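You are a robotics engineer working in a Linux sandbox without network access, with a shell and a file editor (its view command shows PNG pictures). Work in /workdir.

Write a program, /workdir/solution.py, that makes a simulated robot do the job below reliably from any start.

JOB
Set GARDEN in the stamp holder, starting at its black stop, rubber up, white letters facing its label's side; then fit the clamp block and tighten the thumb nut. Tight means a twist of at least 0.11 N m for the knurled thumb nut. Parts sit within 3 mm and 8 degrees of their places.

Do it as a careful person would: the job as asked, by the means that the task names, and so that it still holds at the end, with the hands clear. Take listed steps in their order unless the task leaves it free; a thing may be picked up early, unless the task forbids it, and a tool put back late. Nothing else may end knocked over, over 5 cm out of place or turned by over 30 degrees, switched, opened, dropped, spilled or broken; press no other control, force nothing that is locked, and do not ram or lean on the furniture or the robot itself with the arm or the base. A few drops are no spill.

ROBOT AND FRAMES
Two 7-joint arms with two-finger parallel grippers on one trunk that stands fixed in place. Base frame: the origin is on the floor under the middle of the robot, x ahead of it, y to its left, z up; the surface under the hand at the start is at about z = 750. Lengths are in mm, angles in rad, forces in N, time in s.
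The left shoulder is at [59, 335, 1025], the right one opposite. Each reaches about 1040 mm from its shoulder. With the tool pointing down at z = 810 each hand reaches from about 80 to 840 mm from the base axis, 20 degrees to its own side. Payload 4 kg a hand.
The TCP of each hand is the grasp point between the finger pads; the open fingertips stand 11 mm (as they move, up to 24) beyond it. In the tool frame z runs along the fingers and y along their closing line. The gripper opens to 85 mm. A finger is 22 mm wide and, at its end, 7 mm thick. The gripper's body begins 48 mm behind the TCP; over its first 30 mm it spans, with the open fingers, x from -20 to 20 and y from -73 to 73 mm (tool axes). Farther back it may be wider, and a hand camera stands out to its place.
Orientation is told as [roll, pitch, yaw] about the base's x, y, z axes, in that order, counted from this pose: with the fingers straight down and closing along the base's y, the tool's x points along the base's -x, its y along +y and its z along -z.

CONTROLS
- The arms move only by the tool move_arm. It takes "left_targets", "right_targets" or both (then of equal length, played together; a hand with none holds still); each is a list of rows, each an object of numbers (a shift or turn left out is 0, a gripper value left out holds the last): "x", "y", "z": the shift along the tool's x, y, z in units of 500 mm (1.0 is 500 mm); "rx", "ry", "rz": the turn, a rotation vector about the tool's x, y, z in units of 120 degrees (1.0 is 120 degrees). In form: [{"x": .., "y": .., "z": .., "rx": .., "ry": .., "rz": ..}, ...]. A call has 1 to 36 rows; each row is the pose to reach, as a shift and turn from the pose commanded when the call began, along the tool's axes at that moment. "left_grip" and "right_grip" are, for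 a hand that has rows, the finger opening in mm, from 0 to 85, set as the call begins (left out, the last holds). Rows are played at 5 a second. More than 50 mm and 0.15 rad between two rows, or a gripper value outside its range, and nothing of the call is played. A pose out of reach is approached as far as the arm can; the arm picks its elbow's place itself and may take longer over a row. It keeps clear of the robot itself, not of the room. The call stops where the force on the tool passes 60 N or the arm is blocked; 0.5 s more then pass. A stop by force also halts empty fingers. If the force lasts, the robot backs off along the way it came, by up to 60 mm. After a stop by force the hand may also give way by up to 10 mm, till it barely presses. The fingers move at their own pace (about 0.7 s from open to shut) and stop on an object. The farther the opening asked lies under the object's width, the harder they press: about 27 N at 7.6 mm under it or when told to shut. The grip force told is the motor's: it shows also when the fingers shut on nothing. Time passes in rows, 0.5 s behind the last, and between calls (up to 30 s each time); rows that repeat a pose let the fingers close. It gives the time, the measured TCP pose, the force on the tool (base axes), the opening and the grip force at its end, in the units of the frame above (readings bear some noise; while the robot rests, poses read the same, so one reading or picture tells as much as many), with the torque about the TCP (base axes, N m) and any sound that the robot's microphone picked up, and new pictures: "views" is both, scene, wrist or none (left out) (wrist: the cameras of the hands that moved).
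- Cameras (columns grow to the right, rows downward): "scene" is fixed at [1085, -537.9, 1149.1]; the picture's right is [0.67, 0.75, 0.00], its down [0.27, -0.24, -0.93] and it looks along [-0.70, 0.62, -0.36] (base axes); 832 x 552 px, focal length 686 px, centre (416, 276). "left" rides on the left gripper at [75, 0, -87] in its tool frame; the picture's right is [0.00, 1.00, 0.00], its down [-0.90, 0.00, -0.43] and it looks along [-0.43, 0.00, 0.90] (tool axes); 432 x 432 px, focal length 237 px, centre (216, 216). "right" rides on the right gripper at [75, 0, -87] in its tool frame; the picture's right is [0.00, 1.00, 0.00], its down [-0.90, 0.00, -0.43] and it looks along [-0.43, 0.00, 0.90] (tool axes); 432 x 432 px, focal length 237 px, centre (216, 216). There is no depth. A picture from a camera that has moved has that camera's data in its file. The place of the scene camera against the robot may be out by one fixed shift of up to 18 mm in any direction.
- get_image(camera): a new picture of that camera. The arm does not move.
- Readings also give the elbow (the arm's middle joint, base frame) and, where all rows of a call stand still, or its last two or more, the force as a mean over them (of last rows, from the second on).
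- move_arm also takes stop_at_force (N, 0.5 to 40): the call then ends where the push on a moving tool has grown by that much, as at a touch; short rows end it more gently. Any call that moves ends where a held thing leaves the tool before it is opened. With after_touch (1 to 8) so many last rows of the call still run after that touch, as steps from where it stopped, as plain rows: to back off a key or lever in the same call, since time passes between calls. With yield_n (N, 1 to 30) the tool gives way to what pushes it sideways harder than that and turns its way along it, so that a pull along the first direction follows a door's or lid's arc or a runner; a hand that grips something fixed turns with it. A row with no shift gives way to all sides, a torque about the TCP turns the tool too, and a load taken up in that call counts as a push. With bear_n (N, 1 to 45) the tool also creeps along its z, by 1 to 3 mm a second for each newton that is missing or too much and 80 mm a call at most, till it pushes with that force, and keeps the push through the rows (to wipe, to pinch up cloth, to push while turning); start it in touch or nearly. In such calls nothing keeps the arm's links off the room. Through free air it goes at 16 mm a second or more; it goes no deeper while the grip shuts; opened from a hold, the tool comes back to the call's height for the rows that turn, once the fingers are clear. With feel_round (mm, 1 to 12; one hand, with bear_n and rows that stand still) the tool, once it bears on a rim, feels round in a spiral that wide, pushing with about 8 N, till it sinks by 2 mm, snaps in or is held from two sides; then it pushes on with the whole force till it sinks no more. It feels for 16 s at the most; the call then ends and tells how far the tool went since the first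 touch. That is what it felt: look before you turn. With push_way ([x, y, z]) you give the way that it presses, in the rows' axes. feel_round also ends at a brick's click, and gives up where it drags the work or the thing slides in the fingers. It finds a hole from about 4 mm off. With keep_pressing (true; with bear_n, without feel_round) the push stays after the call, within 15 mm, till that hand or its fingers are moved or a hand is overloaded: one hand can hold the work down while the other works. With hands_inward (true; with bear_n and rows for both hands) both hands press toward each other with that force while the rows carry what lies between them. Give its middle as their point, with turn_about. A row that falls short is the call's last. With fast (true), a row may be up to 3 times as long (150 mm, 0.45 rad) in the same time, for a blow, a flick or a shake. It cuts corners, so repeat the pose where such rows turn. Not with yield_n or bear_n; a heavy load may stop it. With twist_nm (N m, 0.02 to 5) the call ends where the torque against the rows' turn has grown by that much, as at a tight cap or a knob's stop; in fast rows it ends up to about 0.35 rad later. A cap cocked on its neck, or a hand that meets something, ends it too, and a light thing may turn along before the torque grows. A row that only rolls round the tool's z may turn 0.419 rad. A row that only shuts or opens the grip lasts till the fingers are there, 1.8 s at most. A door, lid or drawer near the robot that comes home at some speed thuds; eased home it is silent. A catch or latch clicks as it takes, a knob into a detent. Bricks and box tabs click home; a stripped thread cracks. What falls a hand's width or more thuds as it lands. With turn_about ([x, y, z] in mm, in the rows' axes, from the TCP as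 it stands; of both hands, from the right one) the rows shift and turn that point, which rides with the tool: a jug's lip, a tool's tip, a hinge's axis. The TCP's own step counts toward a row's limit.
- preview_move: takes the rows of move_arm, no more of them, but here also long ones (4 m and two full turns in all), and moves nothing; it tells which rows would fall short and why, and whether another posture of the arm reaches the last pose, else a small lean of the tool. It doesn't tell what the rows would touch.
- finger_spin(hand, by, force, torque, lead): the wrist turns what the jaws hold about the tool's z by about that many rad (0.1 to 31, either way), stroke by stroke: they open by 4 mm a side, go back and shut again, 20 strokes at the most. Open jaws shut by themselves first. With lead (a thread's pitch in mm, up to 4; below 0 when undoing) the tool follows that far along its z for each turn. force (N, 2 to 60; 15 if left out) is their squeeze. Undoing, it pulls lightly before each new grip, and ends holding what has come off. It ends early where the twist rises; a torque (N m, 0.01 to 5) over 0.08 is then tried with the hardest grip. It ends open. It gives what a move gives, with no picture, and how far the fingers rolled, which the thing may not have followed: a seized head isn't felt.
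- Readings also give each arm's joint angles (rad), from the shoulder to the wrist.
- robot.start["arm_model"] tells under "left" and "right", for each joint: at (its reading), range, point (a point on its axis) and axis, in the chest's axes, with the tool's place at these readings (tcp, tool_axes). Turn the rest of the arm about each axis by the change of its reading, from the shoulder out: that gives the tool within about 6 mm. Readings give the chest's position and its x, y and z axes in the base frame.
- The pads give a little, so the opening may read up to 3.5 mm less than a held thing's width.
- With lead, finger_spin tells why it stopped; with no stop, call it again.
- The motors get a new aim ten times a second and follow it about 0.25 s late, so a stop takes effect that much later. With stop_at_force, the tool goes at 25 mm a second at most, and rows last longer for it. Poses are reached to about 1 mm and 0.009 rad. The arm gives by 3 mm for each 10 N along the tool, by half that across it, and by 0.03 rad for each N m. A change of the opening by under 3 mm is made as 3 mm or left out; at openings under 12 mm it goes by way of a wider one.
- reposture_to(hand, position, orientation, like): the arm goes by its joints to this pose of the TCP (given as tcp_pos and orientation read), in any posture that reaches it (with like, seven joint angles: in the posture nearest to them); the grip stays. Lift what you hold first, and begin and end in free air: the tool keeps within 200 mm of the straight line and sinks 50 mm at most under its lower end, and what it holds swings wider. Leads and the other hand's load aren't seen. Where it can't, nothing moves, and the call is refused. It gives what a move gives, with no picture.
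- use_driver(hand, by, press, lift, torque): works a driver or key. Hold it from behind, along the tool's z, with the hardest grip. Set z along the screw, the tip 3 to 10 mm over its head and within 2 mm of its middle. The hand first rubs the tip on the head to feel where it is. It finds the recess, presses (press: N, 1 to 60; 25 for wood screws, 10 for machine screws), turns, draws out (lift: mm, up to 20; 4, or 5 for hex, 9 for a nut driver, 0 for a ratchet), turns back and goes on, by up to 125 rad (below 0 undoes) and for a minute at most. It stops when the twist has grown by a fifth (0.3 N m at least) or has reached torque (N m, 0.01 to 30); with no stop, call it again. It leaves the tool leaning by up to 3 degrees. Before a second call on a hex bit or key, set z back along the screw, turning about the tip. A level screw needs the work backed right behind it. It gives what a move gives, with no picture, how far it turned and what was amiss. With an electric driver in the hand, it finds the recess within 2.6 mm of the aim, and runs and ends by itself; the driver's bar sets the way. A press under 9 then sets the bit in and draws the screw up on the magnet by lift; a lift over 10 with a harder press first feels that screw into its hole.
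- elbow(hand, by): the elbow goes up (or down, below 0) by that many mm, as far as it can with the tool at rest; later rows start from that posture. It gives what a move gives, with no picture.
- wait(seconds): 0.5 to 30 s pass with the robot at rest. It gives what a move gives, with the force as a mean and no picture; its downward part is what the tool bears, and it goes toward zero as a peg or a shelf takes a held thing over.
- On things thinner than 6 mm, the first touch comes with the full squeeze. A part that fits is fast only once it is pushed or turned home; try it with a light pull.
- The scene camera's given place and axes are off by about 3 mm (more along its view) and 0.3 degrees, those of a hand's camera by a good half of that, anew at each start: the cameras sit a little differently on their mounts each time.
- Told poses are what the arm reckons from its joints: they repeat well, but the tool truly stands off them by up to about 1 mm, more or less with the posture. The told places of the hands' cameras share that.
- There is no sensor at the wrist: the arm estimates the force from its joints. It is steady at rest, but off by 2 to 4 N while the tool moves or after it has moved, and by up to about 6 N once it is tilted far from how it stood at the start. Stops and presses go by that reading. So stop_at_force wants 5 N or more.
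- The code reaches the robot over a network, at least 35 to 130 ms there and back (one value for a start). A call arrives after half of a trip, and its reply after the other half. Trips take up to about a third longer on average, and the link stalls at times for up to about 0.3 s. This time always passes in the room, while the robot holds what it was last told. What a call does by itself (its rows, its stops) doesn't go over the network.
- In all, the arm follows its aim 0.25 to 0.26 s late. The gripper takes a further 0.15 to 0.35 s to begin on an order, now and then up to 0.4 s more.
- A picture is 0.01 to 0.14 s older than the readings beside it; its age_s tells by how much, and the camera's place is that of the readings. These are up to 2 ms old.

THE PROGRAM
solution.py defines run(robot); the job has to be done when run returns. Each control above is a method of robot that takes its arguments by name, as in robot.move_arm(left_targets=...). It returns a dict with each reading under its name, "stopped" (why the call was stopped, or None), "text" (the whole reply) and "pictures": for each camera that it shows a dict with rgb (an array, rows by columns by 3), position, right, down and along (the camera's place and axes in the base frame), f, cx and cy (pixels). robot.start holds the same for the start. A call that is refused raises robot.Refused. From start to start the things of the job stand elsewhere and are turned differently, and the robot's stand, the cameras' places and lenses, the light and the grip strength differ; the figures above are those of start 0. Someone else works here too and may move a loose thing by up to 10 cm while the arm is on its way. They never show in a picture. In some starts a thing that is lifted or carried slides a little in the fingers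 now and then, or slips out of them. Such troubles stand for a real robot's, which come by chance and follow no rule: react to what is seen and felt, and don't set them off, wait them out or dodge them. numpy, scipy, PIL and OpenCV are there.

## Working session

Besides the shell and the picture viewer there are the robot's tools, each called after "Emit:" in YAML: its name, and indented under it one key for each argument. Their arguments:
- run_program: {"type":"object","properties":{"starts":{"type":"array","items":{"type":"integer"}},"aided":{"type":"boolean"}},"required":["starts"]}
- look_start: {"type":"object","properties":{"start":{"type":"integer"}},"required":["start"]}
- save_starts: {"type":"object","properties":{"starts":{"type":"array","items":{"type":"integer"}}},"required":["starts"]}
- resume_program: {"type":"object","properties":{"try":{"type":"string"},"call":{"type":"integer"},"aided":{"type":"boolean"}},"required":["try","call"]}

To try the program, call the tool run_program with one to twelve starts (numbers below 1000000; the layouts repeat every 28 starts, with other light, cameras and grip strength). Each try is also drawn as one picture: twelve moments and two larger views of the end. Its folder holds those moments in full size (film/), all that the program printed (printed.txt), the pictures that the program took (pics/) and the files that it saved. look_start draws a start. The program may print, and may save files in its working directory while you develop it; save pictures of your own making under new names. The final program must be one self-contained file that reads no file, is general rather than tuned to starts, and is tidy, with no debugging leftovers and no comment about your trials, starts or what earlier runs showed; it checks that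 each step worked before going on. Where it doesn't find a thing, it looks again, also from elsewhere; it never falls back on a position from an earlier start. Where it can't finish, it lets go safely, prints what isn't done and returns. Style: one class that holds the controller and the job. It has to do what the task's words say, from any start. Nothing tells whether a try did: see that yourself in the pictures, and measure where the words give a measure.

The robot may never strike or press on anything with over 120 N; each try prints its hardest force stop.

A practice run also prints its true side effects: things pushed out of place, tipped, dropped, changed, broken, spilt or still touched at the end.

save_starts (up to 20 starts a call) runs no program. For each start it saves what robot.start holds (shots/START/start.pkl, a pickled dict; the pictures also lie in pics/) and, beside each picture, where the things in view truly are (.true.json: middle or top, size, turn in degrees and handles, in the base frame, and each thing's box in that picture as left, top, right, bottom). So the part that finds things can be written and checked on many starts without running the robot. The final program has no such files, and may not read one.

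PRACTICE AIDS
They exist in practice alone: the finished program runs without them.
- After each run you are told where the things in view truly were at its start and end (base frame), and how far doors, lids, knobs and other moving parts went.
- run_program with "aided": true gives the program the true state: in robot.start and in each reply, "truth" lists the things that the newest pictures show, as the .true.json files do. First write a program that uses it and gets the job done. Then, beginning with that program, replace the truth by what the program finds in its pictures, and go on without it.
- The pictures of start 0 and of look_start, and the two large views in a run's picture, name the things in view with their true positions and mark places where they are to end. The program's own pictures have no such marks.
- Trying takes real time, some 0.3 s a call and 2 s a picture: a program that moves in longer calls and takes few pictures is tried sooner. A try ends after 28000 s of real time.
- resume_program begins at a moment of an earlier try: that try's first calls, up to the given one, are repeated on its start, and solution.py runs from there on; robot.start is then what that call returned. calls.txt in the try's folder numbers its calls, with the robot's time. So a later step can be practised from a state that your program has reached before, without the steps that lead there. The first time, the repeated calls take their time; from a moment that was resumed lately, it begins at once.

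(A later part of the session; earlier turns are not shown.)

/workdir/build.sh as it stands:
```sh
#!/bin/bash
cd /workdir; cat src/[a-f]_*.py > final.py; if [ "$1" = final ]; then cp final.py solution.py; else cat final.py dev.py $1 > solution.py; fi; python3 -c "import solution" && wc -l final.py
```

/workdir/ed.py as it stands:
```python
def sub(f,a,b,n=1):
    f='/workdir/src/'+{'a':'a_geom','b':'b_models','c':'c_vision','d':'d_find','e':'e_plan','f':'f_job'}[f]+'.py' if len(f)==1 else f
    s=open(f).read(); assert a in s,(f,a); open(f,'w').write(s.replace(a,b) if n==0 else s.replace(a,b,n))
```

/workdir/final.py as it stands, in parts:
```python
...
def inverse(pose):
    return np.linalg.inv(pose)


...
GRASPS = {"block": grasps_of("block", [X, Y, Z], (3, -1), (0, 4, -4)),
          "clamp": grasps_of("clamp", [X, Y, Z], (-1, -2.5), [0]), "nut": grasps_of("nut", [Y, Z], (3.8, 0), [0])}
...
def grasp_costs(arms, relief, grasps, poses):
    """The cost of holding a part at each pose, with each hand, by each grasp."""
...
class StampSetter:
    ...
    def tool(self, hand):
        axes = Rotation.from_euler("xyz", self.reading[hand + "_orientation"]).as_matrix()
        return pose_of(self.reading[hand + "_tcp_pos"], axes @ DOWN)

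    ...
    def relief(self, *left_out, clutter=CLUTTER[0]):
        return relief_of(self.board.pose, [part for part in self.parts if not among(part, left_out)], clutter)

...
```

```bash
cd /workdir; export OMP_NUM_THREADS=1; python3 - <<'E'
from ed import sub
sub('e','''def ways_to_take(part):''','''def brink_costs(board, poses):
    """The cost of leaving a part at each pose, which grows towards the table's edge before the board."""
    return np.maximum(board[0, 3] + 30 - poses[:, 0, 3], 0) / 90


def ways_to_take(part):''')
sub('e','''        holding = grasp_costs(arms, relief, grasps, rests)
        ends = np.r_[goals, rests]
''','''        detour += brink_costs(relief.board, rests)
        holding = grasp_costs(arms, relief, grasps, rests)
        ends = np.r_[goals, rests]
''')
sub('f','''        way = inverse(self.tool(held.hand)) @ rests @ grasp
''','''        costs += brink_costs(self.board.pose, rests)
        way = inverse(self.tool(held.hand)) @ rests @ grasp
''')
sub('f','''        holding = grasp_costs(self.arms, self.relief(part), GRASPS[part.kind], rests)
''','''        costs += brink_costs(self.board.pose, rests)
        holding = grasp_costs(self.arms, self.relief(part), GRASPS[part.kind], rests)
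''')
E
(python3 p13.py $(seq 0 13) > /tmp/b0.txt &  python3 p13.py $(seq 14 27) > /tmp/b1.txt; wait); cat /tmp/b0.txt /tmp/b1.txt | sed 's/H\[.*n[0-9]\{3\} //'
```

```text
{'block': (384, np.int64(2)), 'clamp': (288, np.int64(2)), 'nut': (192, np.int64(2)), 'holder': (192, np.int64(2))} 8 [528, 394]
0 G:r15/15r0.0 A:l0/0r0.0 R:r0.0 D:r0.1 E:l0/0r0.0 N:r0.0 cl:r0.0 nu:r0.0 23s
1 G:l0.3 A:r0.8 R:l0.0 D:l0.0 E:l15/15r55/35l0.0 N:l0.0 cl:l13/25l-0.0 nu:l0.1 12s
2 G:l0.3 A:l0.7 R:l0.1 D:l0.1 E:l0.2 N:l0.0 cl:l0.1 nu:l-0.0 7s
3 G:l0.0 A:l0.8 R:l15/15l35/55r0.2 D:r27/35r0.1 E:l0/0r0.0 N:l0/0r0.0 cl:l0/0r-0.0 nu:r0.1 36s
4 G:r0.3 A:l15/15r0.0 R:r15/15r0.0 D:r0.1 E:l15/15r0.0 N:r0.0 cl:l0.3 nu:r0.0 23s
5 G:l25/25l0.0 A:l0.3 R:l0.4 D:l0.5 E:l0.3 N:r15/15r35/55r0.2 cl:r0.1 nu:r0.3 15s
6 G:r1.3 A:r0.5 R:r0.2 D:r0.1 E:r0.2 N:r0/0r0.0 cl:r0.1 nu:r0.4 6s
7 G:r0/0r0.0 A:l0.6 R:l15/15r0.2 D:r0.4 E:l0.1 N:l0/0l35/55l0.0 cl:l0.0 nu:l-0.0 22s
8 G:r0.1 A:r15/15r0.0 R:r0.4 D:r0.1 E:r0.3 N:r0.3 cl:l35/55r0.0 nu:r0/0l55/35r-0.0 18s
9 G:l0.0 A:l0.9 R:r15/15l0.3 D:r15/15l0.3 E:l0.7 N:l15/15l0.0 cl:l0.6 nu:l0.0 20s
10 G:r25/25l0.0 A:l0.4 R:l35/35l0.0 D:r1.4 E:l0.3 N:l15/15l0.5 cl:r0.2 nu:r0.3 14s
11 G:l0.6 A:l0.0 R:l0.0 D:l25/25l0.2 E:l0.0 N:l25/25l0.3 cl:r15/15l0.4 nu:l0.0 18s
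12 G:r0.3 A:r0.6 R:r0.0 D:r13/25r0.0 E:r0.2 N:r0.0 cl:r0.7 nu:r0.0 6s
13 G:r0.6 A:l0/0r0.0 R:r0.1 D:r0/0r35/55r0.0 E:r0.5 N:l0.6 cl:r0.2 nu:r-0.0 23s
152 40 [-45, -15, -15, -15, -15, -7, -7, -5, -5, -5, -5, 15, 25, 31, 31, 35, 35, 35, 35, 35, 42, 42, 45, 45, 45, 45, 45, 48, 48, 50, 51, 65, 80, 80, 82, 85, 85, 85, 85, 85]
{'block': (384, np.int64(2)), 'clamp': (288, np.int64(2)), 'nut': (192, np.int64(2)), 'holder': (192, np.int64(2))} 8 [528, 394]
14 G:l0.0 A:l0.3 R:l0.2 D:r15/15r35/55l0.3 E:l0.4 N:l0.8 cl:l21/25r0.4 nu:r0.4 13s
15 G:r1.2 A:l15/15r0.4 R:l15/15r0.6 D:r0.0 E:l35/35r55/35r1.0 N:l0.6 cl:l0.2 nu:r-0.0 17s
16 G:l15/15l35/55l0.0 A:l0.0 R:l0.0 D:l0.3 E:l0.0 N:l0.0 cl:l20/35l0.1 nu:l0.2 19s
17 G:r15/15l35/55l0.0 A:l0.0 R:l0.0 D:r0/0l0.0 E:l15/15l0.1 N:l0.8 cl:r29/35r0.3 nu:r0.3 31s
18 G:l0.1 A:l0.0 R:l15/15l0.0 D:l0.5 E:l0/0l0.0 N:l0.0 cl:l0.2 nu:l0.0 11s
19 G:r0.2 A:l0.8 R:l0/0r0.0 D:r0/0l35/55r0.1 E:r0.0 N:r0.1 cl:l0.1 nu:l0.1 24s
20 G:r0.0 A:r0.4 R:r0.0 D:r0.0 E:l0/0r55/35r0.0 N:r0.5 cl:r0.1 nu:r0.0 18s
21 G:r0.7 A:r25/25r0.0 R:r0.0 D:r0.1 E:r0.4 N:r0.6 cl:l0.3 nu:l15/15l55/35l0.4 14s
22 G:r15/15l55/35l0.0 A:l0.0 R:l15/15l0.0 D:l0.6 E:l0.0 N:l0.0 cl:r0.3 nu:l0.1 19s
23 G:r0.0 A:l0.3 R:r0.0 D:r0/0l35/55r0.0 E:l0.3 N:r0.3 cl:r0.3 nu:r0.3 18s
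24 G:l0.0 A:l0.5 R:l0.2 D:l0.3 E:l0.1 N:l0.4 cl:l0.1 nu:l0.1 7s
25 G:r0.9 A:r0.0 R:r0.4 D:r0/0r35/55r0.0 E:r25/25r0.1 N:l0.6 cl:r0.7 nu:r0.7 20s
26 G:r0.7 A:l1.5 R:r0.0 D:r0.0 E:l0.2 N:l0.1 cl:l0.0 nu:l0.1 7s
27 G:r0/0l0.1 A:l0.0 R:l0.0 D:l0.0 E:l0.1 N:l0.2 cl:r12/25l0.0 nu:l0.0 14s
147 35 [-45, -45, -5, -5, -5, 5, 5, 15, 15, 15, 17, 18, 21, 36, 36, 42, 42, 42, 45, 45, 48, 49, 49, 55, 65, 75, 75, 77, 85, 85, 85, 85, 85, 88, 94]
```

```bash
cd /workdir; export OMP_NUM_THREADS=1; python3 - <<'E'
from ed import sub
sub('e','''    """The cost of leaving a part at each pose, which grows towards the table's edge before the board."""
    return np.maximum(board[0, 3] + 30 - poses[:, 0, 3], 0) / 90
''','''    """The cost of leaving a part near the table's edge before the board, or near the clutter behind it."""
    return ((poses[:, 0, 3] - board[0, 3] - 15) / 100) ** 2
''')
E
(python3 p13.py $(seq 0 13) > /tmp/b0.txt &  python3 p13.py $(seq 14 27) > /tmp/b1.txt; wait); cat /tmp/b0.txt /tmp/b1.txt | sed 's/H\[.*n[0-9]\{3\} //'; diff -r bak/src_033 src
```

```text
{'block': (384, np.int64(2)), 'clamp': (288, np.int64(2)), 'nut': (192, np.int64(2)), 'holder': (192, np.int64(2))} 8 [528, 394]
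0 G:r15/15r0.0 A:l0/0r0.0 R:r0.0 D:r0.1 E:l0/0r0.0 N:r0.0 cl:r0.0 nu:r0.0 22s
1 G:l0.3 A:r0.8 R:l0.0 D:l0.0 E:l15/15l55/35l0.0 N:l0.0 cl:l13/25l0.0 nu:l0.1 12s
2 G:l0.3 A:l0.7 R:l0.1 D:l0.1 E:l0.2 N:l0.0 cl:l0.1 nu:l-0.0 7s
3 G:l0.0 A:l0.8 R:l15/15l35/55r0.2 D:r27/35r0.1 E:l0/0r0.0 N:l0/0r0.0 cl:l0/0r-0.0 nu:r0.1 34s
4 G:r0.3 A:l15/15r0.0 R:l15/15r0.0 D:r0.1 E:l0/0r0.0 N:r0.0 cl:l0.3 nu:r0.0 22s
5 G:r15/15l0.1 A:l0.3 R:l0.4 D:l0.5 E:l0.3 N:r15/15r35/55r0.2 cl:r0.1 nu:r0.3 15s
6 G:r1.3 A:r0.5 R:r0.2 D:r0.1 E:r0.2 N:l0/0r0.0 cl:r0.1 nu:r0.4 6s
7 G:l0/0r0.0 A:l0.6 R:l15/15r0.2 D:r0.4 E:l0.1 N:l0/0r35/55l0.0 cl:l0.0 nu:l-0.0 21s
8 G:r0.1 A:r15/15r0.0 R:r0.4 D:r0.1 E:r0.3 N:r0.3 cl:l35/55r0.0 nu:r0/0l55/35r-0.0 18s
9 G:l0.0 A:l0.9 R:r15/15l0.3 D:r0/0l0.1 E:l0.7 N:l15/15l0.0 cl:l0.6 nu:l0.0 19s
10 G:r15/15l0.0 A:l0.4 R:r15/15l0.0 D:r1.4 E:l0.3 N:l15/15l0.5 cl:r0.2 nu:r0.3 13s
11 G:l0.6 A:l0.0 R:l0.0 D:l25/25l0.2 E:l0.0 N:l25/25l0.0 cl:r15/15l0.0 nu:l0.0 18s
12 G:r0.3 A:r0.6 R:r0.0 D:r13/25r0.0 E:r0.2 N:r0.0 cl:r0.7 nu:r0.0 6s
13 G:r0.6 A:l0/0r0.0 R:r0.1 D:r0/0r35/55r0.0 E:r0.5 N:l0.6 cl:r0.2 nu:r-0.0 23s
152 40 [-45, -45, -45, -45, -35, -25, -25, -25, -23, -15, -15, -15, -15, -15, -13, -13, -7, -7, -7, -5, -5, -5, -5, -5, -5, -5, -5, -1, 3, 5, 6, 11, 15, 15, 16, 34, 35, 35, 45, 45]
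{'block': (384, np.int64(2)), 'clamp': (288, np.int64(2)), 'nut': (192, np.int64(2)), 'holder': (192, np.int64(2))} 8 [528, 394]
14 G:l0.0 A:l0.3 R:l0.2 D:r15/15r35/55l0.3 E:l0.4 N:l0.8 cl:l21/25r0.4 nu:r0.4 13s
15 G:r1.2 A:l15/15r0.4 R:l15/15r0.6 D:r0.0 E:l35/35r55/35r1.0 N:l0.6 cl:l0.2 nu:r-0.0 18s
16 G:l15/15r35/55l0.0 A:l0.0 R:l0.0 D:l0.3 E:l0.0 N:l0.0 cl:r31/35l0.1 nu:l0.2 19s
17 G:r15/15r35/55l0.0 A:l0.0 R:l0.0 D:r0/0l0.0 E:r0/0l0.1 N:l0.8 cl:r29/35r0.3 nu:r0.3 30s
18 G:l0.1 A:l0.0 R:l15/15l0.0 D:l0.5 E:l0/0l0.0 N:l0.0 cl:l0.2 nu:l0.0 10s
19 G:r0.2 A:l0.8 R:l0/0r0.0 D:r0/0l35/55r0.0 E:r0.0 N:r0.1 cl:l0.1 nu:l0.1 24s
20 G:r0.0 A:r0.4 R:r0.0 D:r0.0 E:l0/0l35/55r0.0 N:r0.5 cl:r0.1 nu:r0.0 17s
21 G:r0.7 A:l15/15r0.0 R:r0.0 D:r0.1 E:r0.4 N:r0.6 cl:l0.3 nu:l15/15l55/35l0.4 14s
22 G:r0/0r35/55l0.0 A:l0.0 R:l15/15l0.0 D:l0.6 E:l0.0 N:l0.0 cl:r0.3 nu:l0.1 18s
23 G:r0.0 A:l0.3 R:r0.0 D:r0/0l35/55r0.0 E:l0.3 N:r0.3 cl:r0.3 nu:r0.3 18s
24 G:l0.0 A:l0.5 R:l0.2 D:l0.3 E:l0.1 N:l0.4 cl:l0.1 nu:l0.1 7s
25 G:r0.9 A:r0.0 R:r0.4 D:r0/0r35/55r0.0 E:l15/15r0.1 N:l0.6 cl:r0.7 nu:r0.7 19s
26 G:r0.7 A:l1.5 R:r0.0 D:r0.0 E:l0.2 N:l0.1 cl:l0.0 nu:l0.1 7s
27 G:r0/0l0.1 A:l0.0 R:l0.0 D:l0.0 E:l0.1 N:l0.2 cl:r12/25l0.0 nu:l0.0 14s
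147 35 [-45, -45, -43, -35, -25, -25, -25, -22, -16, -15, -7, -5, -5, -5, -5, -5, -5, -4, -4, 5, 5, 5, 5, 11, 15, 15, 15, 15, 17, 18, 36, 42, 42, 45, 45]
diff -r bak/src_033/e_plan.py src/e_plan.py
157a158,162
> def brink_costs(board, poses):
>     """The cost of leaving a part near the table's edge before the board, or near the clutter behind it."""
>     return ((poses[:, 0, 3] - board[0, 3] - 15) / 100) ** 2
> 
> 
183a189
>         detour += brink_costs(relief.board, rests)
diff -r bak/src_033/f_job.py src/f_job.py
355a356
>         costs += brink_costs(self.board.pose, rests)
458a460
>         costs += brink_costs(self.board.pose, rests)
```

```bash
cd /workdir; ./build.sh final; md5sum solution.py; cp solution.py bak/solution_035.py; cp -r src bak/src_035; awk 'length>120' solution.py | wc -l; grep -n "open(\|pickle\|truth" solution.py | head
```

```text
1685 final.py
1ced5df3dd0620ed8abdd5c366f56824  solution.py
0
```

Emit:
run_program:
  starts: [28011,28013,28015,28016,28018,28019]

```text
start 28011: the program ran to its end; ended at 964 s after 350 calls; force stops 0; side effects: none; picture: runs/035_start28011/film.png
truly, at the start (base frame, mm): stamp holder middle [746.0, 217.0, 779.0], turned 166.0 degrees; letter g block middle [570.0, -134.0, 775.0], turned -168.0 degrees; letter a block middle [580.0, 293.0, 775.0], turned 96.0 degrees; letter r block middle [537.0, 22.0, 775.0], turned 71.0 degrees; letter d block middle [694.0, -73.0, 775.0], turned 113.0 degrees; letter e block middle [641.0, 46.0, 775.0], turned -106.0 degrees; letter n block middle [763.0, 15.0, 775.0], turned -69.0 degrees; clamp block middle [753.0, -109.0, 767.0], turned -87.0 degrees; knurled thumb nut middle [548.0, 151.0, 765.0], turned -55.0 degrees;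 letter s block middle [640.0, 295.0, 775.0], turned -86.0 degrees; letter o block middle [640.0, -110.0, 775.0], turned -86.0 degrees; letter t block middle [705.0, -180.0, 775.0], turned -83.0 degrees; green craft board middle [650.0, 60.0, 754.0], turned -90.0 degrees; pen cap middle [799.0, 390.0, 756.0], turned -88.0 degrees; black journal pen middle [797.0, 444.0, 755.0], turned -88.0 degrees
truly, at the end (base frame, mm): stamp holder middle [693.0, 218.0, 779.0], turned 82.0 degrees; letter g block middle [682.0, 139.0, 789.0], turned 82.0 degrees; letter a block middle [685.0, 159.0, 789.0], turned 82.0 degrees; letter r block middle [688.0, 179.0, 789.0], turned 82.0 degrees; letter d block middle [690.0, 199.0, 789.0], turned 82.0 degrees; letter e block middle [693.0, 219.0, 789.0], turned 82.0 degrees; letter n block middle [696.0, 238.0, 789.0], turned 82.0 degrees; clamp block middle [701.0, 281.0, 781.0], turned 82.0 degrees; knurled thumb nut middle [701.0, 282.0, 796.0], turned -59.0 degrees; letter s block middle [640.0, 295.0, 775.0], turned -86.0 degrees
truly, parts that move: bead page marker turns from -100 (shut) to 100 (open) degrees: 0.4 at the start, 0.4 to 0.4 on the way, 0.4 at the end; bead page marker turns from -100 (shut) to 100 (open) degrees: 0.4 at the start, 0.4 to 0.4 on the way, 0.4 at the end; bead page marker turns from -100 (shut) to 100 (open) degrees: 0.4 at the start, 0.4 to 0.4 on the way, 0.4 at the end
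Looking again: the G is not in the fingers.
Looking again: the G is not where it was.
Looking again: the clamp is not in the fingers.
GARDEN is set and clamped, and the nut is tight.

start 28013: the program ran to its end; ended at 674 s after 239 calls; force stops 0; side effects: none; picture: runs/035_start28013/film.png
truly, at the start (base frame, mm): stamp holder middle [628.0, -89.0, 779.0], turned 57.0 degrees; letter g block middle [488.0, -377.0, 775.0], turned 137.0 degrees; letter a block middle [652.0, 96.0, 775.0], turned -133.0 degrees; letter r block middle [481.0, -55.0, 775.0], turned -34.0 degrees; letter d block middle [695.0, -294.0, 760.0], turned -86.0 degrees; letter e block middle [469.0, 124.0, 775.0], turned -138.0 degrees; letter n block middle [596.0, 135.0, 775.0], turned -92.0 degrees; clamp block middle [482.0, -162.0, 767.0], turned -103.0 degrees; knurled thumb nut middle [603.0, -368.0, 765.0], turned -104.0 degrees; letter s block middle [540.0, 145.0, 775.0], turned -86.0 degrees; letter t block middle [605.0, -330.0, 775.0], turned -83.0 degrees; letter o block middle [540.0, -260.0, 775.0], turned -86.0 degrees; pen cap middle [699.0, 240.0, 756.0], turned -88.0 degrees; green craft board middle [550.0, -90.0, 754.0], turned -90.0 degrees; black journal pen middle [697.0, 294.0, 755.0], turned -88.0 degrees; double-sided tape roll middle [738.0, -438.0, 754.0], turned 177.0 degrees
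truly, at the end (base frame, mm): stamp holder middle [624.0, -88.0, 779.0], turned 80.0 degrees; letter g block middle [611.0, -167.0, 789.0], turned 80.0 degrees; letter a block middle [614.0, -147.0, 789.0], turned 80.0 degrees; letter r block middle [617.0, -128.0, 789.0], turned 80.0 degrees; letter d block middle [621.0, -108.0, 789.0], turned 80.0 degrees; letter e block middle [624.0, -88.0, 789.0], turned 80.0 degrees; letter n block middle [628.0, -69.0, 789.0], turned 80.0 degrees; clamp block middle [635.0, -26.0, 781.0], turned -100.0 degrees; knurled thumb nut middle [635.0, -25.0, 796.0], turned 62.0 degrees; letter t block middle [605.0, -330.0, 775.0], turned -83.0 degrees; letter o block middle [540.0, -260.0, 775.0], turned -86.0 degrees
truly, parts that move: bead page marker turns from -100 (shut) to 100 (open) degrees: 0.4 at the start, 0.4 to 0.4 on the way, 0.4 at the end; bead page marker turns from -100 (shut) to 100 (open) degrees: 0.4 at the start, 0.4 to 0.4 on the way, 0.4 at the end; bead page marker turns from -100 (shut) to 100 (open) degrees: 0.4 at the start, 0.4 to 0.4 on the way, 0.4 at the end; squared page turns from 0 (shut) to 180 (open) degrees: 180 at the start, 180 to 180 on the way, 180 at the end
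GARDEN is set and clamped, and the nut is tight.

start 28015: the program ran to its end; ended at 1010 s after 367 calls; force stops 0; side effects: none; picture: runs/035_start28015/film.png
truly, at the start (base frame, mm): stamp holder middle [721.0, -62.0, 779.0], turned 173.0 degrees; letter g block middle [719.0, -172.0, 775.0], turned -175.0 degrees; letter a block middle [686.0, 66.0, 775.0], turned 150.0 degrees; letter r block middle [732.0, 37.0, 775.0], turned 65.0 degrees; letter d block middle [585.0, -177.0, 775.0], turned 27.0 degrees; letter e block middle [836.0, 25.0, 760.0], turned 9.0 degrees; letter n block middle [637.0, 63.0, 775.0], turned -121.0 degrees; clamp block middle [718.0, 186.0, 767.0], turned -71.0 degrees; knurled thumb nut middle [644.0, -248.0, 765.0], turned -154.0 degrees; letter o block middle [680.0, -136.0, 775.0], turned -86.0 degrees; letter t block middle [744.0, -207.0, 775.0], turned -83.0 degrees; letter s block middle [682.0, 269.0, 775.0], turned -86.0 degrees; green craft board middle [691.0, 34.0, 754.0], turned -90.0 degrees
truly, at the end (base frame, mm): stamp holder middle [617.0, -94.0, 779.0], turned 105.0 degrees; letter g block middle [637.0, -171.0, 789.0], turned 105.0 degrees; letter a block middle [632.0, -151.0, 789.0], turned 105.0 degrees; letter r block middle [627.0, -132.0, 789.0], turned 104.0 degrees; letter d block middle [622.0, -112.0, 789.0], turned 104.0 degrees; letter e block middle [617.0, -93.0, 789.0], turned 104.0 degrees; letter n block middle [612.0, -74.0, 789.0], turned 104.0 degrees; clamp block middle [601.0, -31.0, 781.0], turned -76.0 degrees; knurled thumb nut middle [601.0, -32.0, 796.0], turned -30.0 degrees
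truly, parts that move: bead page marker turns from -100 (shut) to 100 (open) degrees: 0.4 at the start, 0.4 to 0.4 on the way, 0.4 at the end; squared page turns from 0 (shut) to 180 (open) degrees: 180 at the start, 180 to 180 on the way, 180 at the end; journal front cover turns from 0 (shut) to 180 (open) degrees: 180 at the start, 180 to 180 on the way, 180 at the end; bead page marker turns from -100 (shut) to 100 (open) degrees: 0.4 at the start, 0.4 to 0.4 on the way, 0.4 at the end; bead page marker turns from -100 (shut) to 100 (open) degrees: 0.4 at the start, 0.4 to 0.4 on the way, 0.4 at the end
Looking again: the R is not where it was.
Looking again: the R has shifted in the fingers.
Looking again: the N has shifted in the fingers.
GARDEN is set and clamped, and the nut is tight.

start 28016: the program ran to its end; ended at 964 s after 348 calls; force stops 0; side effects: none; picture: runs/035_start28016/film.png
truly, at the start (base frame, mm): stamp holder middle [620.0, 53.0, 779.0], turned 8.0 degrees; letter g block middle [754.0, 219.0, 760.0], turned -150.0 degrees; letter a block middle [572.0, 206.0, 775.0], turned -126.0 degrees; letter r block middle [629.0, 186.0, 775.0], turned 49.0 degrees; letter d block middle [526.0, -9.0, 775.0], turned 125.0 degrees; letter e block middle [703.0, 283.0, 775.0], turned 56.0 degrees; letter n block middle [622.0, 114.0, 775.0], turned -102.0 degrees; clamp block middle [719.0, -36.0, 765.0], turned 65.0 degrees; knurled thumb nut middle [480.0, 29.0, 765.0], turned -165.0 degrees; letter o block middle [582.0, -109.0, 775.0], turned -87.0 degrees; letter s block middle [591.0, 296.0, 775.0], turned -87.0 degrees; letter t block middle [645.0, -180.0, 775.0], turned -84.0 degrees; green craft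 board middle [596.0, 61.0, 754.0], turned -91.0 degrees
truly, at the end (base frame, mm): stamp holder middle [655.0, 28.0, 779.0], turned 68.0 degrees; letter g block middle [625.0, -46.0, 789.0], turned 68.0 degrees; letter a block middle [632.0, -27.0, 789.0], turned 68.0 degrees; letter r block middle [640.0, -8.0, 789.0], turned 68.0 degrees; letter d block middle [647.0, 10.0, 789.0], turned 68.0 degrees; letter e block middle [655.0, 28.0, 789.0], turned 68.0 degrees; letter n block middle [663.0, 47.0, 789.0], turned 68.0 degrees; clamp block middle [680.0, 87.0, 781.0], turned -112.0 degrees; knurled thumb nut middle [680.0, 87.0, 796.0], turned 49.0 degrees; letter s block middle [591.0, 296.0, 775.0], turned -87.0 degrees
truly, parts that move: bead page marker turns from -100 (shut) to 100 (open) degrees: 0.4 at the start, 0.4 to 0.4 on the way, 0.4 at the end; bead page marker turns from -100 (shut) to 100 (open) degrees: 0.4 at the start, 0.4 to 0.4 on the way, 0.4 at the end; bead page marker turns from -100 (shut) to 100 (open) degrees: 0.4 at the start, 0.4 to 0.4 on the way, 0.4 at the end; squared page turns from 0 (shut) to 180 (open) degrees: 180 at the start, 180 to 180 on the way, 180 at the end; checked page turns from 0 (shut) to 180 (open) degrees: -0 at the start, -0 to -0 on the way, -0 at the end; journal front cover turns from 0 (shut) to 180 (open) degrees: 180 at the start, 180 to 180 on the way, 180 at the end; blue page turns from 0 (shut) to 180 (open) degrees: -0 at the start, -0 to -0 on the way, -0 at the end
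Looking again: the fingers did not get the clamp.
Looking again: the nut is not in the fingers.
GARDEN is set and clamped, and the nut is tight.

start 28018: the program ran to its end; ended at 706 s after 241 calls; force stops 0; side effects: none; picture: runs/035_start28018/film.png
truly, at the start (base frame, mm): stamp holder middle [625.0, 85.0, 779.0], turned 88.0 degrees; letter g block middle [482.0, -146.0, 775.0], turned 25.0 degrees; letter a block middle [600.0, -42.0, 775.0], turned -99.0 degrees; letter r block middle [704.0, 27.0, 775.0], turned 9.0 degrees; letter d block middle [489.0, -198.0, 775.0], turned 109.0 degrees; letter e block middle [556.0, 297.0, 775.0], turned -89.0 degrees; letter n block middle [545.0, 140.0, 775.0], turned -50.0 degrees; clamp block middle [504.0, 261.0, 767.0], turned -180.0 degrees; knurled thumb nut middle [558.0, 0.0, 765.0], turned 28.0 degrees; letter s block middle [593.0, 292.0, 775.0], turned -87.0 degrees; green craft board middle [600.0, 57.0, 754.0], turned -91.0 degrees; letter o block middle [587.0, -113.0, 775.0], turned -87.0 degrees; letter t block middle [652.0, -183.0, 775.0], turned -84.0 degrees; pen cap middle [749.0, 340.0, 756.0], turned -88.0 degrees; curl of backing paper middle [816.0, 62.0, 753.0], its own corners [[845.0, 72.0, 750.0], [797.0, 35.0, 750.0], [797.0, 35.0, 756.0], [845.0, 72.0, 756.0]], 77% lying open; black journal pen middle [747.0, 394.0, 755.0], turned -88.0 degrees
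truly, at the end (base frame, mm): stamp holder middle [627.0, 83.0, 779.0], turned 87.0 degrees; letter g block middle [622.0, 3.0, 789.0], turned 87.0 degrees; letter a block middle [623.0, 23.0, 789.0], turned 87.0 degrees; letter r block middle [624.0, 43.0, 789.0], turned 87.0 degrees; letter d block middle [625.0, 63.0, 789.0], turned 87.0 degrees; letter e block middle [627.0, 83.0, 789.0], turned 87.0 degrees; letter n block middle [628.0, 103.0, 789.0], turned 87.0 degrees; clamp block middle [630.0, 147.0, 781.0], turned 87.0 degrees; knurled thumb nut middle [630.0, 147.0, 796.0], turned 67.0 degrees; letter s block middle [592.0, 293.0, 775.0], turned -87.0 degrees
truly, parts that move: bead page marker turns from -100 (shut) to 100 (open) degrees: 0.4 at the start, 0.4 to 0.4 on the way, 0.4 at the end; bead page marker turns from -100 (shut) to 100 (open) degrees: 0.4 at the start, 0.4 to 0.4 on the way, 0.4 at the end; bead page marker turns from -100 (shut) to 100 (open) degrees: 0.4 at the start, 0.4 to 0.4 on the way, 0.4 at the end
Looking again: the R is not where it was.
GARDEN is set and clamped, and the nut is tight.

start 28019: the program ran to its end; ended at 760 s after 274 calls; force stops 0; side effects: none; picture: runs/035_start28019/film.png
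truly, at the start (base frame, mm): stamp holder middle [637.0, -37.0, 779.0], turned 50.0 degrees; letter g block middle [441.0, -175.0, 775.0], turned 73.0 degrees; letter a block middle [661.0, 154.0, 775.0], turned -103.0 degrees; letter r block middle [544.0, 232.0, 775.0], turned -25.0 degrees; letter d block middle [529.0, -348.0, 760.0], turned 170.0 degrees; letter e block middle [435.0, 129.0, 775.0], turned -37.0 degrees; letter n block middle [547.0, 121.0, 775.0], turned -1.0 degrees; clamp block middle [488.0, 135.0, 767.0], turned -116.0 degrees; knurled thumb nut middle [444.0, 49.0, 765.0], turned 127.0 degrees; letter s block middle [540.0, 195.0, 775.0], turned -86.0 degrees; letter o block middle [540.0, -210.0, 775.0], turned -86.0 degrees; green craft board middle [550.0, -40.0, 754.0], turned -90.0 degrees; letter t block middle [605.0, -280.0, 775.0], turned -83.0 degrees; pen cap middle [699.0, 290.0, 756.0], turned -88.0 degrees; black journal pen middle [697.0, 344.0, 755.0], turned -88.0 degrees
truly, at the end (base frame, mm): stamp holder middle [633.0, -36.0, 779.0], turned 80.0 degrees; letter g block middle [619.0, -115.0, 789.0], turned 80.0 degrees; letter a block middle [622.0, -95.0, 789.0], turned 79.0 degrees; letter r block middle [626.0, -75.0, 789.0], turned 80.0 degrees; letter d block middle [630.0, -56.0, 789.0], turned 79.0 degrees; letter e block middle [634.0, -36.0, 789.0], turned 79.0 degrees; letter n block middle [636.0, -16.0, 789.0], turned 79.0 degrees; clamp block middle [644.0, 27.0, 781.0], turned -101.0 degrees; knurled thumb nut middle [644.0, 27.0, 796.0], turned 123.0 degrees; letter t block middle [604.0, -280.0, 775.0], turned -83.0 degrees; letter o block middle [539.0, -210.0, 775.0], turned -86.0 degrees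; letter s block middle [540.0, 195.0, 775.0], turned -86.0 degrees
truly, parts that move: bead page marker turns from -100 (shut) to 100 (open) degrees: 0.4 at the start, 0.4 to 0.4 on the way, 0.4 at the end; bead page marker turns from -100 (shut) to 100 (open) degrees: 0.4 at the start, 0.4 to 0.4 on the way, 0.4 at the end; bead page marker turns from -100 (shut) to 100 (open) degrees: 0.4 at the start, 0.4 to 0.4 on the way, 0.4 at the end
GARDEN is set and clamped, and the nut is tight.
```

Emit:
run_program:
  starts: [28023,28024,28025,28027,28017,28026]

```text
start 28023: the program ran to its end; ended at 798 s after 276 calls; force stops 0; side effects: none; picture: runs/036_start28023/film.png
truly, at the start (base frame, mm): stamp holder middle [619.0, 133.0, 779.0], turned 179.0 degrees; letter g block middle [534.0, -60.0, 775.0], turned 77.0 degrees; letter a block middle [636.0, 246.0, 775.0], turned 86.0 degrees; letter r block middle [486.0, 21.0, 775.0], turned 76.0 degrees; letter d block middle [598.0, -351.0, 760.0], turned 15.0 degrees; letter e block middle [638.0, 203.0, 775.0], turned 67.0 degrees; letter n block middle [445.0, 178.0, 775.0], turned -98.0 degrees; clamp block middle [457.0, -308.0, 767.0], turned -3.0 degrees; knurled thumb nut middle [662.0, -10.0, 765.0], turned -5.0 degrees; letter o block middle [542.0, -213.0, 775.0], turned -84.0 degrees; letter t block middle [610.0, -281.0, 775.0], turned -81.0 degrees; letter s block middle [527.0, 191.0, 775.0], turned -84.0 degrees; green craft board middle [546.0, -43.0, 754.0], turned -88.0 degrees; wide script tape roll middle [775.0, -301.0, 770.0], turned -121.0 degrees; pen cap middle [699.0, 290.0, 756.0], turned -88.0 degrees; double-sided tape roll middle [738.0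, -388.0, 754.0], turned 177.0 degrees
truly, at the end (base frame, mm): stamp holder middle [550.0, 58.0, 779.0], turned 126.0 degrees; letter g block middle [597.0, -7.0, 789.0], turned 127.0 degrees; letter a block middle [585.0, 9.0, 789.0], turned 127.0 degrees; letter r block middle [573.0, 25.0, 789.0], turned 127.0 degrees; letter d block middle [561.0, 41.0, 789.0], turned 127.0 degrees; letter e block middle [550.0, 58.0, 789.0], turned 127.0 degrees; letter n block middle [538.0, 74.0, 789.0], turned 127.0 degrees; clamp block middle [512.0, 109.0, 781.0], turned -54.0 degrees; knurled thumb nut middle [512.0, 109.0, 796.0], turned -32.0 degrees; letter t block middle [610.0, -281.0, 775.0], turned -81.0 degrees; letter o block middle [542.0, -213.0, 775.0], turned -84.0 degrees; letter s block middle [527.0, 191.0, 775.0], turned -84.0 degrees
truly, parts that move: bead page marker turns from -100 (shut) to 100 (open) degrees: 0.4 at the start, 0.4 to 0.4 on the way, 0.4 at the end; bead page marker turns from -100 (shut) to 100 (open) degrees: 0.4 at the start, 0.4 to 0.4 on the way, 0.4 at the end; bead page marker turns from -100 (shut) to 100 (open) degrees: 0.4 at the start, 0.4 to 0.4 on the way, 0.4 at the end; checked page turns from 0 (shut) to 180 (open) degrees: -0 at the start, -0 to -0 on the way, -0 at the end
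GARDEN is set and clamped, and the nut is tight.

start 28024: the program ran to its end; ended at 634 s after 216 calls; force stops 0; side effects: none; picture: runs/036_start28024/film.png
truly, at the start (base frame, mm): stamp holder middle [685.0, 142.0, 779.0], turned -170.0 degrees; letter g block middle [559.0, 66.0, 775.0], turned -20.0 degrees; letter a block middle [493.0, 353.0, 775.0], turned 154.0 degrees; letter r block middle [489.0, 228.0, 775.0], turned -72.0 degrees; letter d block middle [567.0, -122.0, 775.0], turned 13.0 degrees; letter e block middle [552.0, 258.0, 775.0], turned 99.0 degrees; letter n block middle [482.0, 272.0, 775.0], turned 116.0 degrees; clamp block middle [490.0, 138.0, 767.0], turned 179.0 degrees; knurled thumb nut middle [541.0, 347.0, 765.0], turned -13.0 degrees; letter s block middle [586.0, 380.0, 775.0], turned -87.0 degrees; letter o block middle [583.0, -24.0, 775.0], turned -87.0 degrees; letter t block middle [647.0, -95.0, 775.0], turned -84.0 degrees; pen cap middle [749.0, 440.0, 756.0], turned -88.0 degrees; green craft board middle [594.0, 145.0, 754.0], turned -91.0 degrees; black journal pen middle [747.0, 494.0, 755.0], turned -88.0 degrees; meadow sticker photo middle [816.0, 523.0, 751.0], turned -90.0 degrees
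truly, at the end (base frame, mm): stamp holder middle [647.0, 111.0, 779.0], turned -110.0 degrees; letter g block middle [675.0, 186.0, 789.0], turned -110.0 degrees; letter a block middle [668.0, 168.0, 789.0], turned -110.0 degrees; letter r block middle [661.0, 149.0, 789.0], turned -110.0 degrees; letter d block middle [654.0, 130.0, 789.0], turned -110.0 degrees; letter e block middle [647.0, 111.0, 789.0], turned -110.0 degrees; letter n block middle [641.0, 93.0, 789.0], turned -110.0 degrees; clamp block middle [625.0, 51.0, 781.0], turned -110.0 degrees; knurled thumb nut middle [625.0, 51.0, 796.0], turned 58.0 degrees; letter s block middle [586.0, 381.0, 775.0], turned -86.0 degrees
truly, parts that move: bead page marker turns from -100 (shut) to 100 (open) degrees: 0.4 at the start, 0.4 to 0.4 on the way, 0.4 at the end; bead page marker turns from -100 (shut) to 100 (open) degrees: 0.4 at the start, 0.4 to 0.4 on the way, 0.4 at the end; bead page marker turns from -100 (shut) to 100 (open) degrees: 0.4 at the start, 0.4 to 0.4 on the way, 0.4 at the end; squared page turns from 0 (shut) to 180 (open) degrees: 180 at the start, 180 to 180 on the way, 180 at the end; journal front cover turns from 0 (shut) to 180 (open) degrees: 180 at the start, 180 to 180 on the way, 180 at the end
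GARDEN is set and clamped, and the nut is tight.

start 28025: the program ran to its end; ended at 807 s after 290 calls; force stops 0; side effects: none; picture: runs/036_start28025/film.png
truly, at the start (base frame, mm): stamp holder middle [726.0, -8.0, 779.0], turned 17.0 degrees; letter g block middle [744.0, -165.0, 775.0], turned -134.0 degrees; letter a block middle [533.0, -119.0, 775.0], turned 77.0 degrees; letter r block middle [582.0, -26.0, 775.0], turned 170.0 degrees; letter d block middle [616.0, -356.0, 760.0], turned -177.0 degrees; letter e block middle [725.0, 87.0, 775.0], turned -138.0 degrees; letter n block middle [575.0, 160.0, 775.0], turned 31.0 degrees; clamp block middle [553.0, -306.0, 767.0], turned -132.0 degrees; knurled thumb nut middle [639.0, -274.0, 765.0], turned 123.0 degrees; letter o block middle [634.0, -209.0, 775.0], turned -87.0 degrees; letter t block middle [697.0, -281.0, 775.0], turned -84.0 degrees; green craft board middle [647.0, -40.0, 754.0], turned -91.0 degrees; double-sided tape roll middle [838.0, -388.0, 754.0], turned 177.0 degrees; letter s block middle [642.0, 195.0, 775.0], turned -87.0 degrees; wide script tape roll middle [875.0, -301.0, 770.0], turned -121.0 degrees; small kraft tape roll middle [910.0, -274.0, 756.0], turned -168.0 degrees
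truly, at the end (base frame, mm): stamp holder middle [651.0, -36.0, 779.0], turned 79.0 degrees; letter g block middle [635.0, -114.0, 789.0], turned 79.0 degrees; letter a block middle [639.0, -94.0, 789.0], turned 79.0 degrees; letter r block middle [643.0, -75.0, 789.0], turned 79.0 degrees; letter d block middle [647.0, -55.0, 789.0], turned 79.0 degrees; letter e block middle [650.0, -35.0, 789.0], turned 79.0 degrees; letter n block middle [655.0, -16.0, 789.0], turned 79.0 degrees; clamp block middle [663.0, 27.0, 781.0], turned -102.0 degrees; knurled thumb nut middle [663.0, 27.0, 796.0], turned -109.0 degrees
truly, parts that move: bead page marker turns from -100 (shut) to 100 (open) degrees: 0.4 at the start, 0.4 to 0.4 on the way, 0.4 at the end; bead page marker turns from -100 (shut) to 100 (open) degrees: 0.4 at the start, 0.4 to 0.4 on the way, 0.4 at the end; bead page marker turns from -100 (shut) to 100 (open) degrees: 0.4 at the start, 0.4 to 0.4 on the way, 0.4 at the end
Looking again: the holder is not in the fingers.
GARDEN is set and clamped, and the nut is tight.

start 28027: the program ran to its end; ended at 634 s after 232 calls; force stops 0; side effects: none; picture: runs/036_start28027/film.png
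truly, at the start (base frame, mm): stamp holder middle [697.0, 160.0, 779.0], turned 56.0 degrees; letter g block middle [537.0, -205.0, 775.0], turned -111.0 degrees; letter a block middle [675.0, 297.0, 775.0], turned 91.0 degrees; letter r block middle [499.0, 3.0, 775.0], turned -70.0 degrees; letter d block middle [585.0, 32.0, 775.0], turned 31.0 degrees; letter e block middle [548.0, 316.0, 775.0], turned 53.0 degrees; letter n block middle [490.0, 178.0, 775.0], turned 88.0 degrees; clamp block middle [724.0, -60.0, 765.0], turned 1.0 degrees; knurled thumb nut middle [507.0, 79.0, 765.0], turned -113.0 degrees; letter s block middle [575.0, 276.0, 775.0], turned -84.0 degrees; letter o block middle [588.0, -129.0, 775.0], turned -84.0 degrees; green craft board middle [593.0, 41.0, 754.0], turned -88.0 degrees; pen cap middle [749.0, 390.0, 756.0], turned -88.0 degrees; black journal pen middle [747.0, 444.0, 755.0], turned -88.0 degrees; letter t block middle [655.0, -197.0, 775.0], turned -81.0 degrees
truly, at the end (base frame, mm): stamp holder middle [674.0, 148.0, 779.0], turned 78.0 degrees; letter g block middle [658.0, 70.0, 789.0], turned 78.0 degrees; letter a block middle [663.0, 90.0, 789.0], turned 78.0 degrees; letter r block middle [666.0, 109.0, 789.0], turned 78.0 degrees; letter d block middle [671.0, 129.0, 789.0], turned 78.0 degrees; letter e block middle [674.0, 149.0, 789.0], turned 78.0 degrees; letter n block middle [678.0, 168.0, 789.0], turned 78.0 degrees; clamp block middle [687.0, 211.0, 781.0], turned 78.0 degrees; knurled thumb nut middle [687.0, 211.0, 796.0], turned -134.0 degrees; letter s block middle [575.0, 276.0, 775.0], turned -84.0 degrees
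truly, parts that move: bead page marker turns from -100 (shut) to 100 (open) degrees: 0.4 at the start, 0.4 to 0.4 on the way, 0.4 at the end; bead page marker turns from -100 (shut) to 100 (open) degrees: 0.4 at the start, 0.4 to 0.4 on the way, 0.4 at the end; bead page marker turns from -100 (shut) to 100 (open) degrees: 0.4 at the start, 0.4 to 0.4 on the way, 0.4 at the end
GARDEN is set and clamped, and the nut is tight.

start 28017: the program ran to its end; ended at 919 s after 318 calls; force stops 0; side effects: none; picture: runs/036_start28017/film.png
truly, at the start (base frame, mm): stamp holder middle [712.0, 114.0, 779.0], turned -53.0 degrees; letter g block middle [751.0, -136.0, 760.0], turned -88.0 degrees; letter a block middle [512.0, 80.0, 775.0], turned -25.0 degrees; letter r block middle [500.0, -86.0, 775.0], turned -144.0 degrees; letter d block middle [538.0, -278.0, 775.0], turned -110.0 degrees; letter e block middle [643.0, -99.0, 775.0], turned -65.0 degrees; letter n block middle [598.0, 97.0, 775.0], turned 123.0 degrees; clamp block middle [725.0, -204.0, 766.0], turned 58.0 degrees; knurled thumb nut middle [586.0, -236.0, 765.0], turned -13.0 degrees; letter s block middle [590.0, 245.0, 775.0], turned -86.0 degrees; letter o block middle [590.0, -160.0, 775.0], turned -86.0 degrees; letter t block middle [655.0, -230.0, 775.0], turned -83.0 degrees; green craft board middle [600.0, 10.0, 754.0], turned -90.0 degrees; pen cap middle [749.0, 340.0, 756.0], turned -88.0 degrees; black journal pen middle [747.0, 394.0, 755.0], turned -88.0 degrees; double-sided tape roll middle [788.0, -338.0, 754.0], turned 177.0 degrees
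truly, at the end (base frame, mm): stamp holder middle [660.0, 76.0, 779.0], turned -98.0 degrees; letter g block middle [671.0, 156.0, 789.0], turned -98.0 degrees; letter a block middle [668.0, 136.0, 789.0], turned -98.0 degrees; letter r block middle [665.0, 116.0, 789.0], turned -98.0 degrees; letter d block middle [663.0, 96.0, 789.0], turned -98.0 degrees; letter e block middle [660.0, 76.0, 789.0], turned -98.0 degrees; letter n block middle [657.0, 57.0, 789.0], turned -98.0 degrees; clamp block middle [651.0, 13.0, 781.0], turned 82.0 degrees; knurled thumb nut middle [651.0, 13.0, 796.0], turned -176.0 degrees; letter s block middle [590.0, 245.0, 775.0], turned -86.0 degrees
truly, parts that move: bead page marker turns from -100 (shut) to 100 (open) degrees: 0.4 at the start, 0.4 to 0.4 on the way, 0.4 at the end; bead page marker turns from -100 (shut) to 100 (open) degrees: 0.4 at the start, 0.4 to 0.4 on the way, 0.4 at the end; bead page marker turns from -100 (shut) to 100 (open) degrees: 0.4 at the start, 0.4 to 0.4 on the way, 0.4 at the end
Looking again: the D is not where it was.
GARDEN is set and clamped, and the nut is tight.

start 28026: the program ran to its end; ended at 655 s after 218 calls; force stops 0; side effects: none; picture: runs/036_start28026/film.png
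truly, at the start (base frame, mm): stamp holder middle [731.0, -117.0, 776.0], turned 93.0 degrees; letter g block middle [549.0, -215.0, 775.0], turned 37.0 degrees; letter a block middle [702.0, 48.0, 775.0], turned -38.0 degrees; letter r block middle [639.0, -145.0, 775.0], turned 55.0 degrees; letter d block middle [591.0, -313.0, 775.0], turned 72.0 degrees; letter e block middle [507.0, 38.0, 775.0], turned -142.0 degrees; letter n block middle [507.0, -90.0, 775.0], turned 20.0 degrees; clamp block middle [660.0, 155.0, 767.0], turned 159.0 degrees; knurled thumb nut middle [508.0, 194.0, 765.0], turned 6.0 degrees; letter s block middle [590.0, 195.0, 775.0], turned -86.0 degrees; letter o block middle [590.0, -210.0, 775.0], turned -86.0 degrees; letter t block middle [655.0, -280.0, 775.0], turned -83.0 degrees; green craft board middle [600.0, -40.0, 754.0], turned -90.0 degrees
truly, at the end (base frame, mm): stamp holder middle [633.0, 2.0, 779.0], turned 94.0 degrees; letter g block middle [639.0, -77.0, 789.0], turned 94.0 degrees; letter a block middle [638.0, -57.0, 789.0], turned 94.0 degrees; letter r block middle [636.0, -37.0, 789.0], turned 94.0 degrees; letter d block middle [635.0, -17.0, 789.0], turned 94.0 degrees; letter e block middle [634.0, 3.0, 789.0], turned 94.0 degrees; letter n block middle [632.0, 23.0, 789.0], turned 94.0 degrees; clamp block middle [630.0, 67.0, 781.0], turned 94.0 degrees; knurled thumb nut middle [629.0, 66.0, 796.0], turned 15.0 degrees
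truly, parts that move: bead page marker turns from -100 (shut) to 100 (open) degrees: 0.4 at the start, 0.4 to 0.4 on the way, 0.4 at the end; bead page marker turns from -100 (shut) to 100 (open) degrees: 0.4 at the start, 0.4 to 0.4 on the way, 0.4 at the end; bead page marker turns from -100 (shut) to 100 (open) degrees: 0.4 at the start, 0.4 to 0.4 on the way, 0.4 at the end
GARDEN is set and clamped, and the nut is tight.
```

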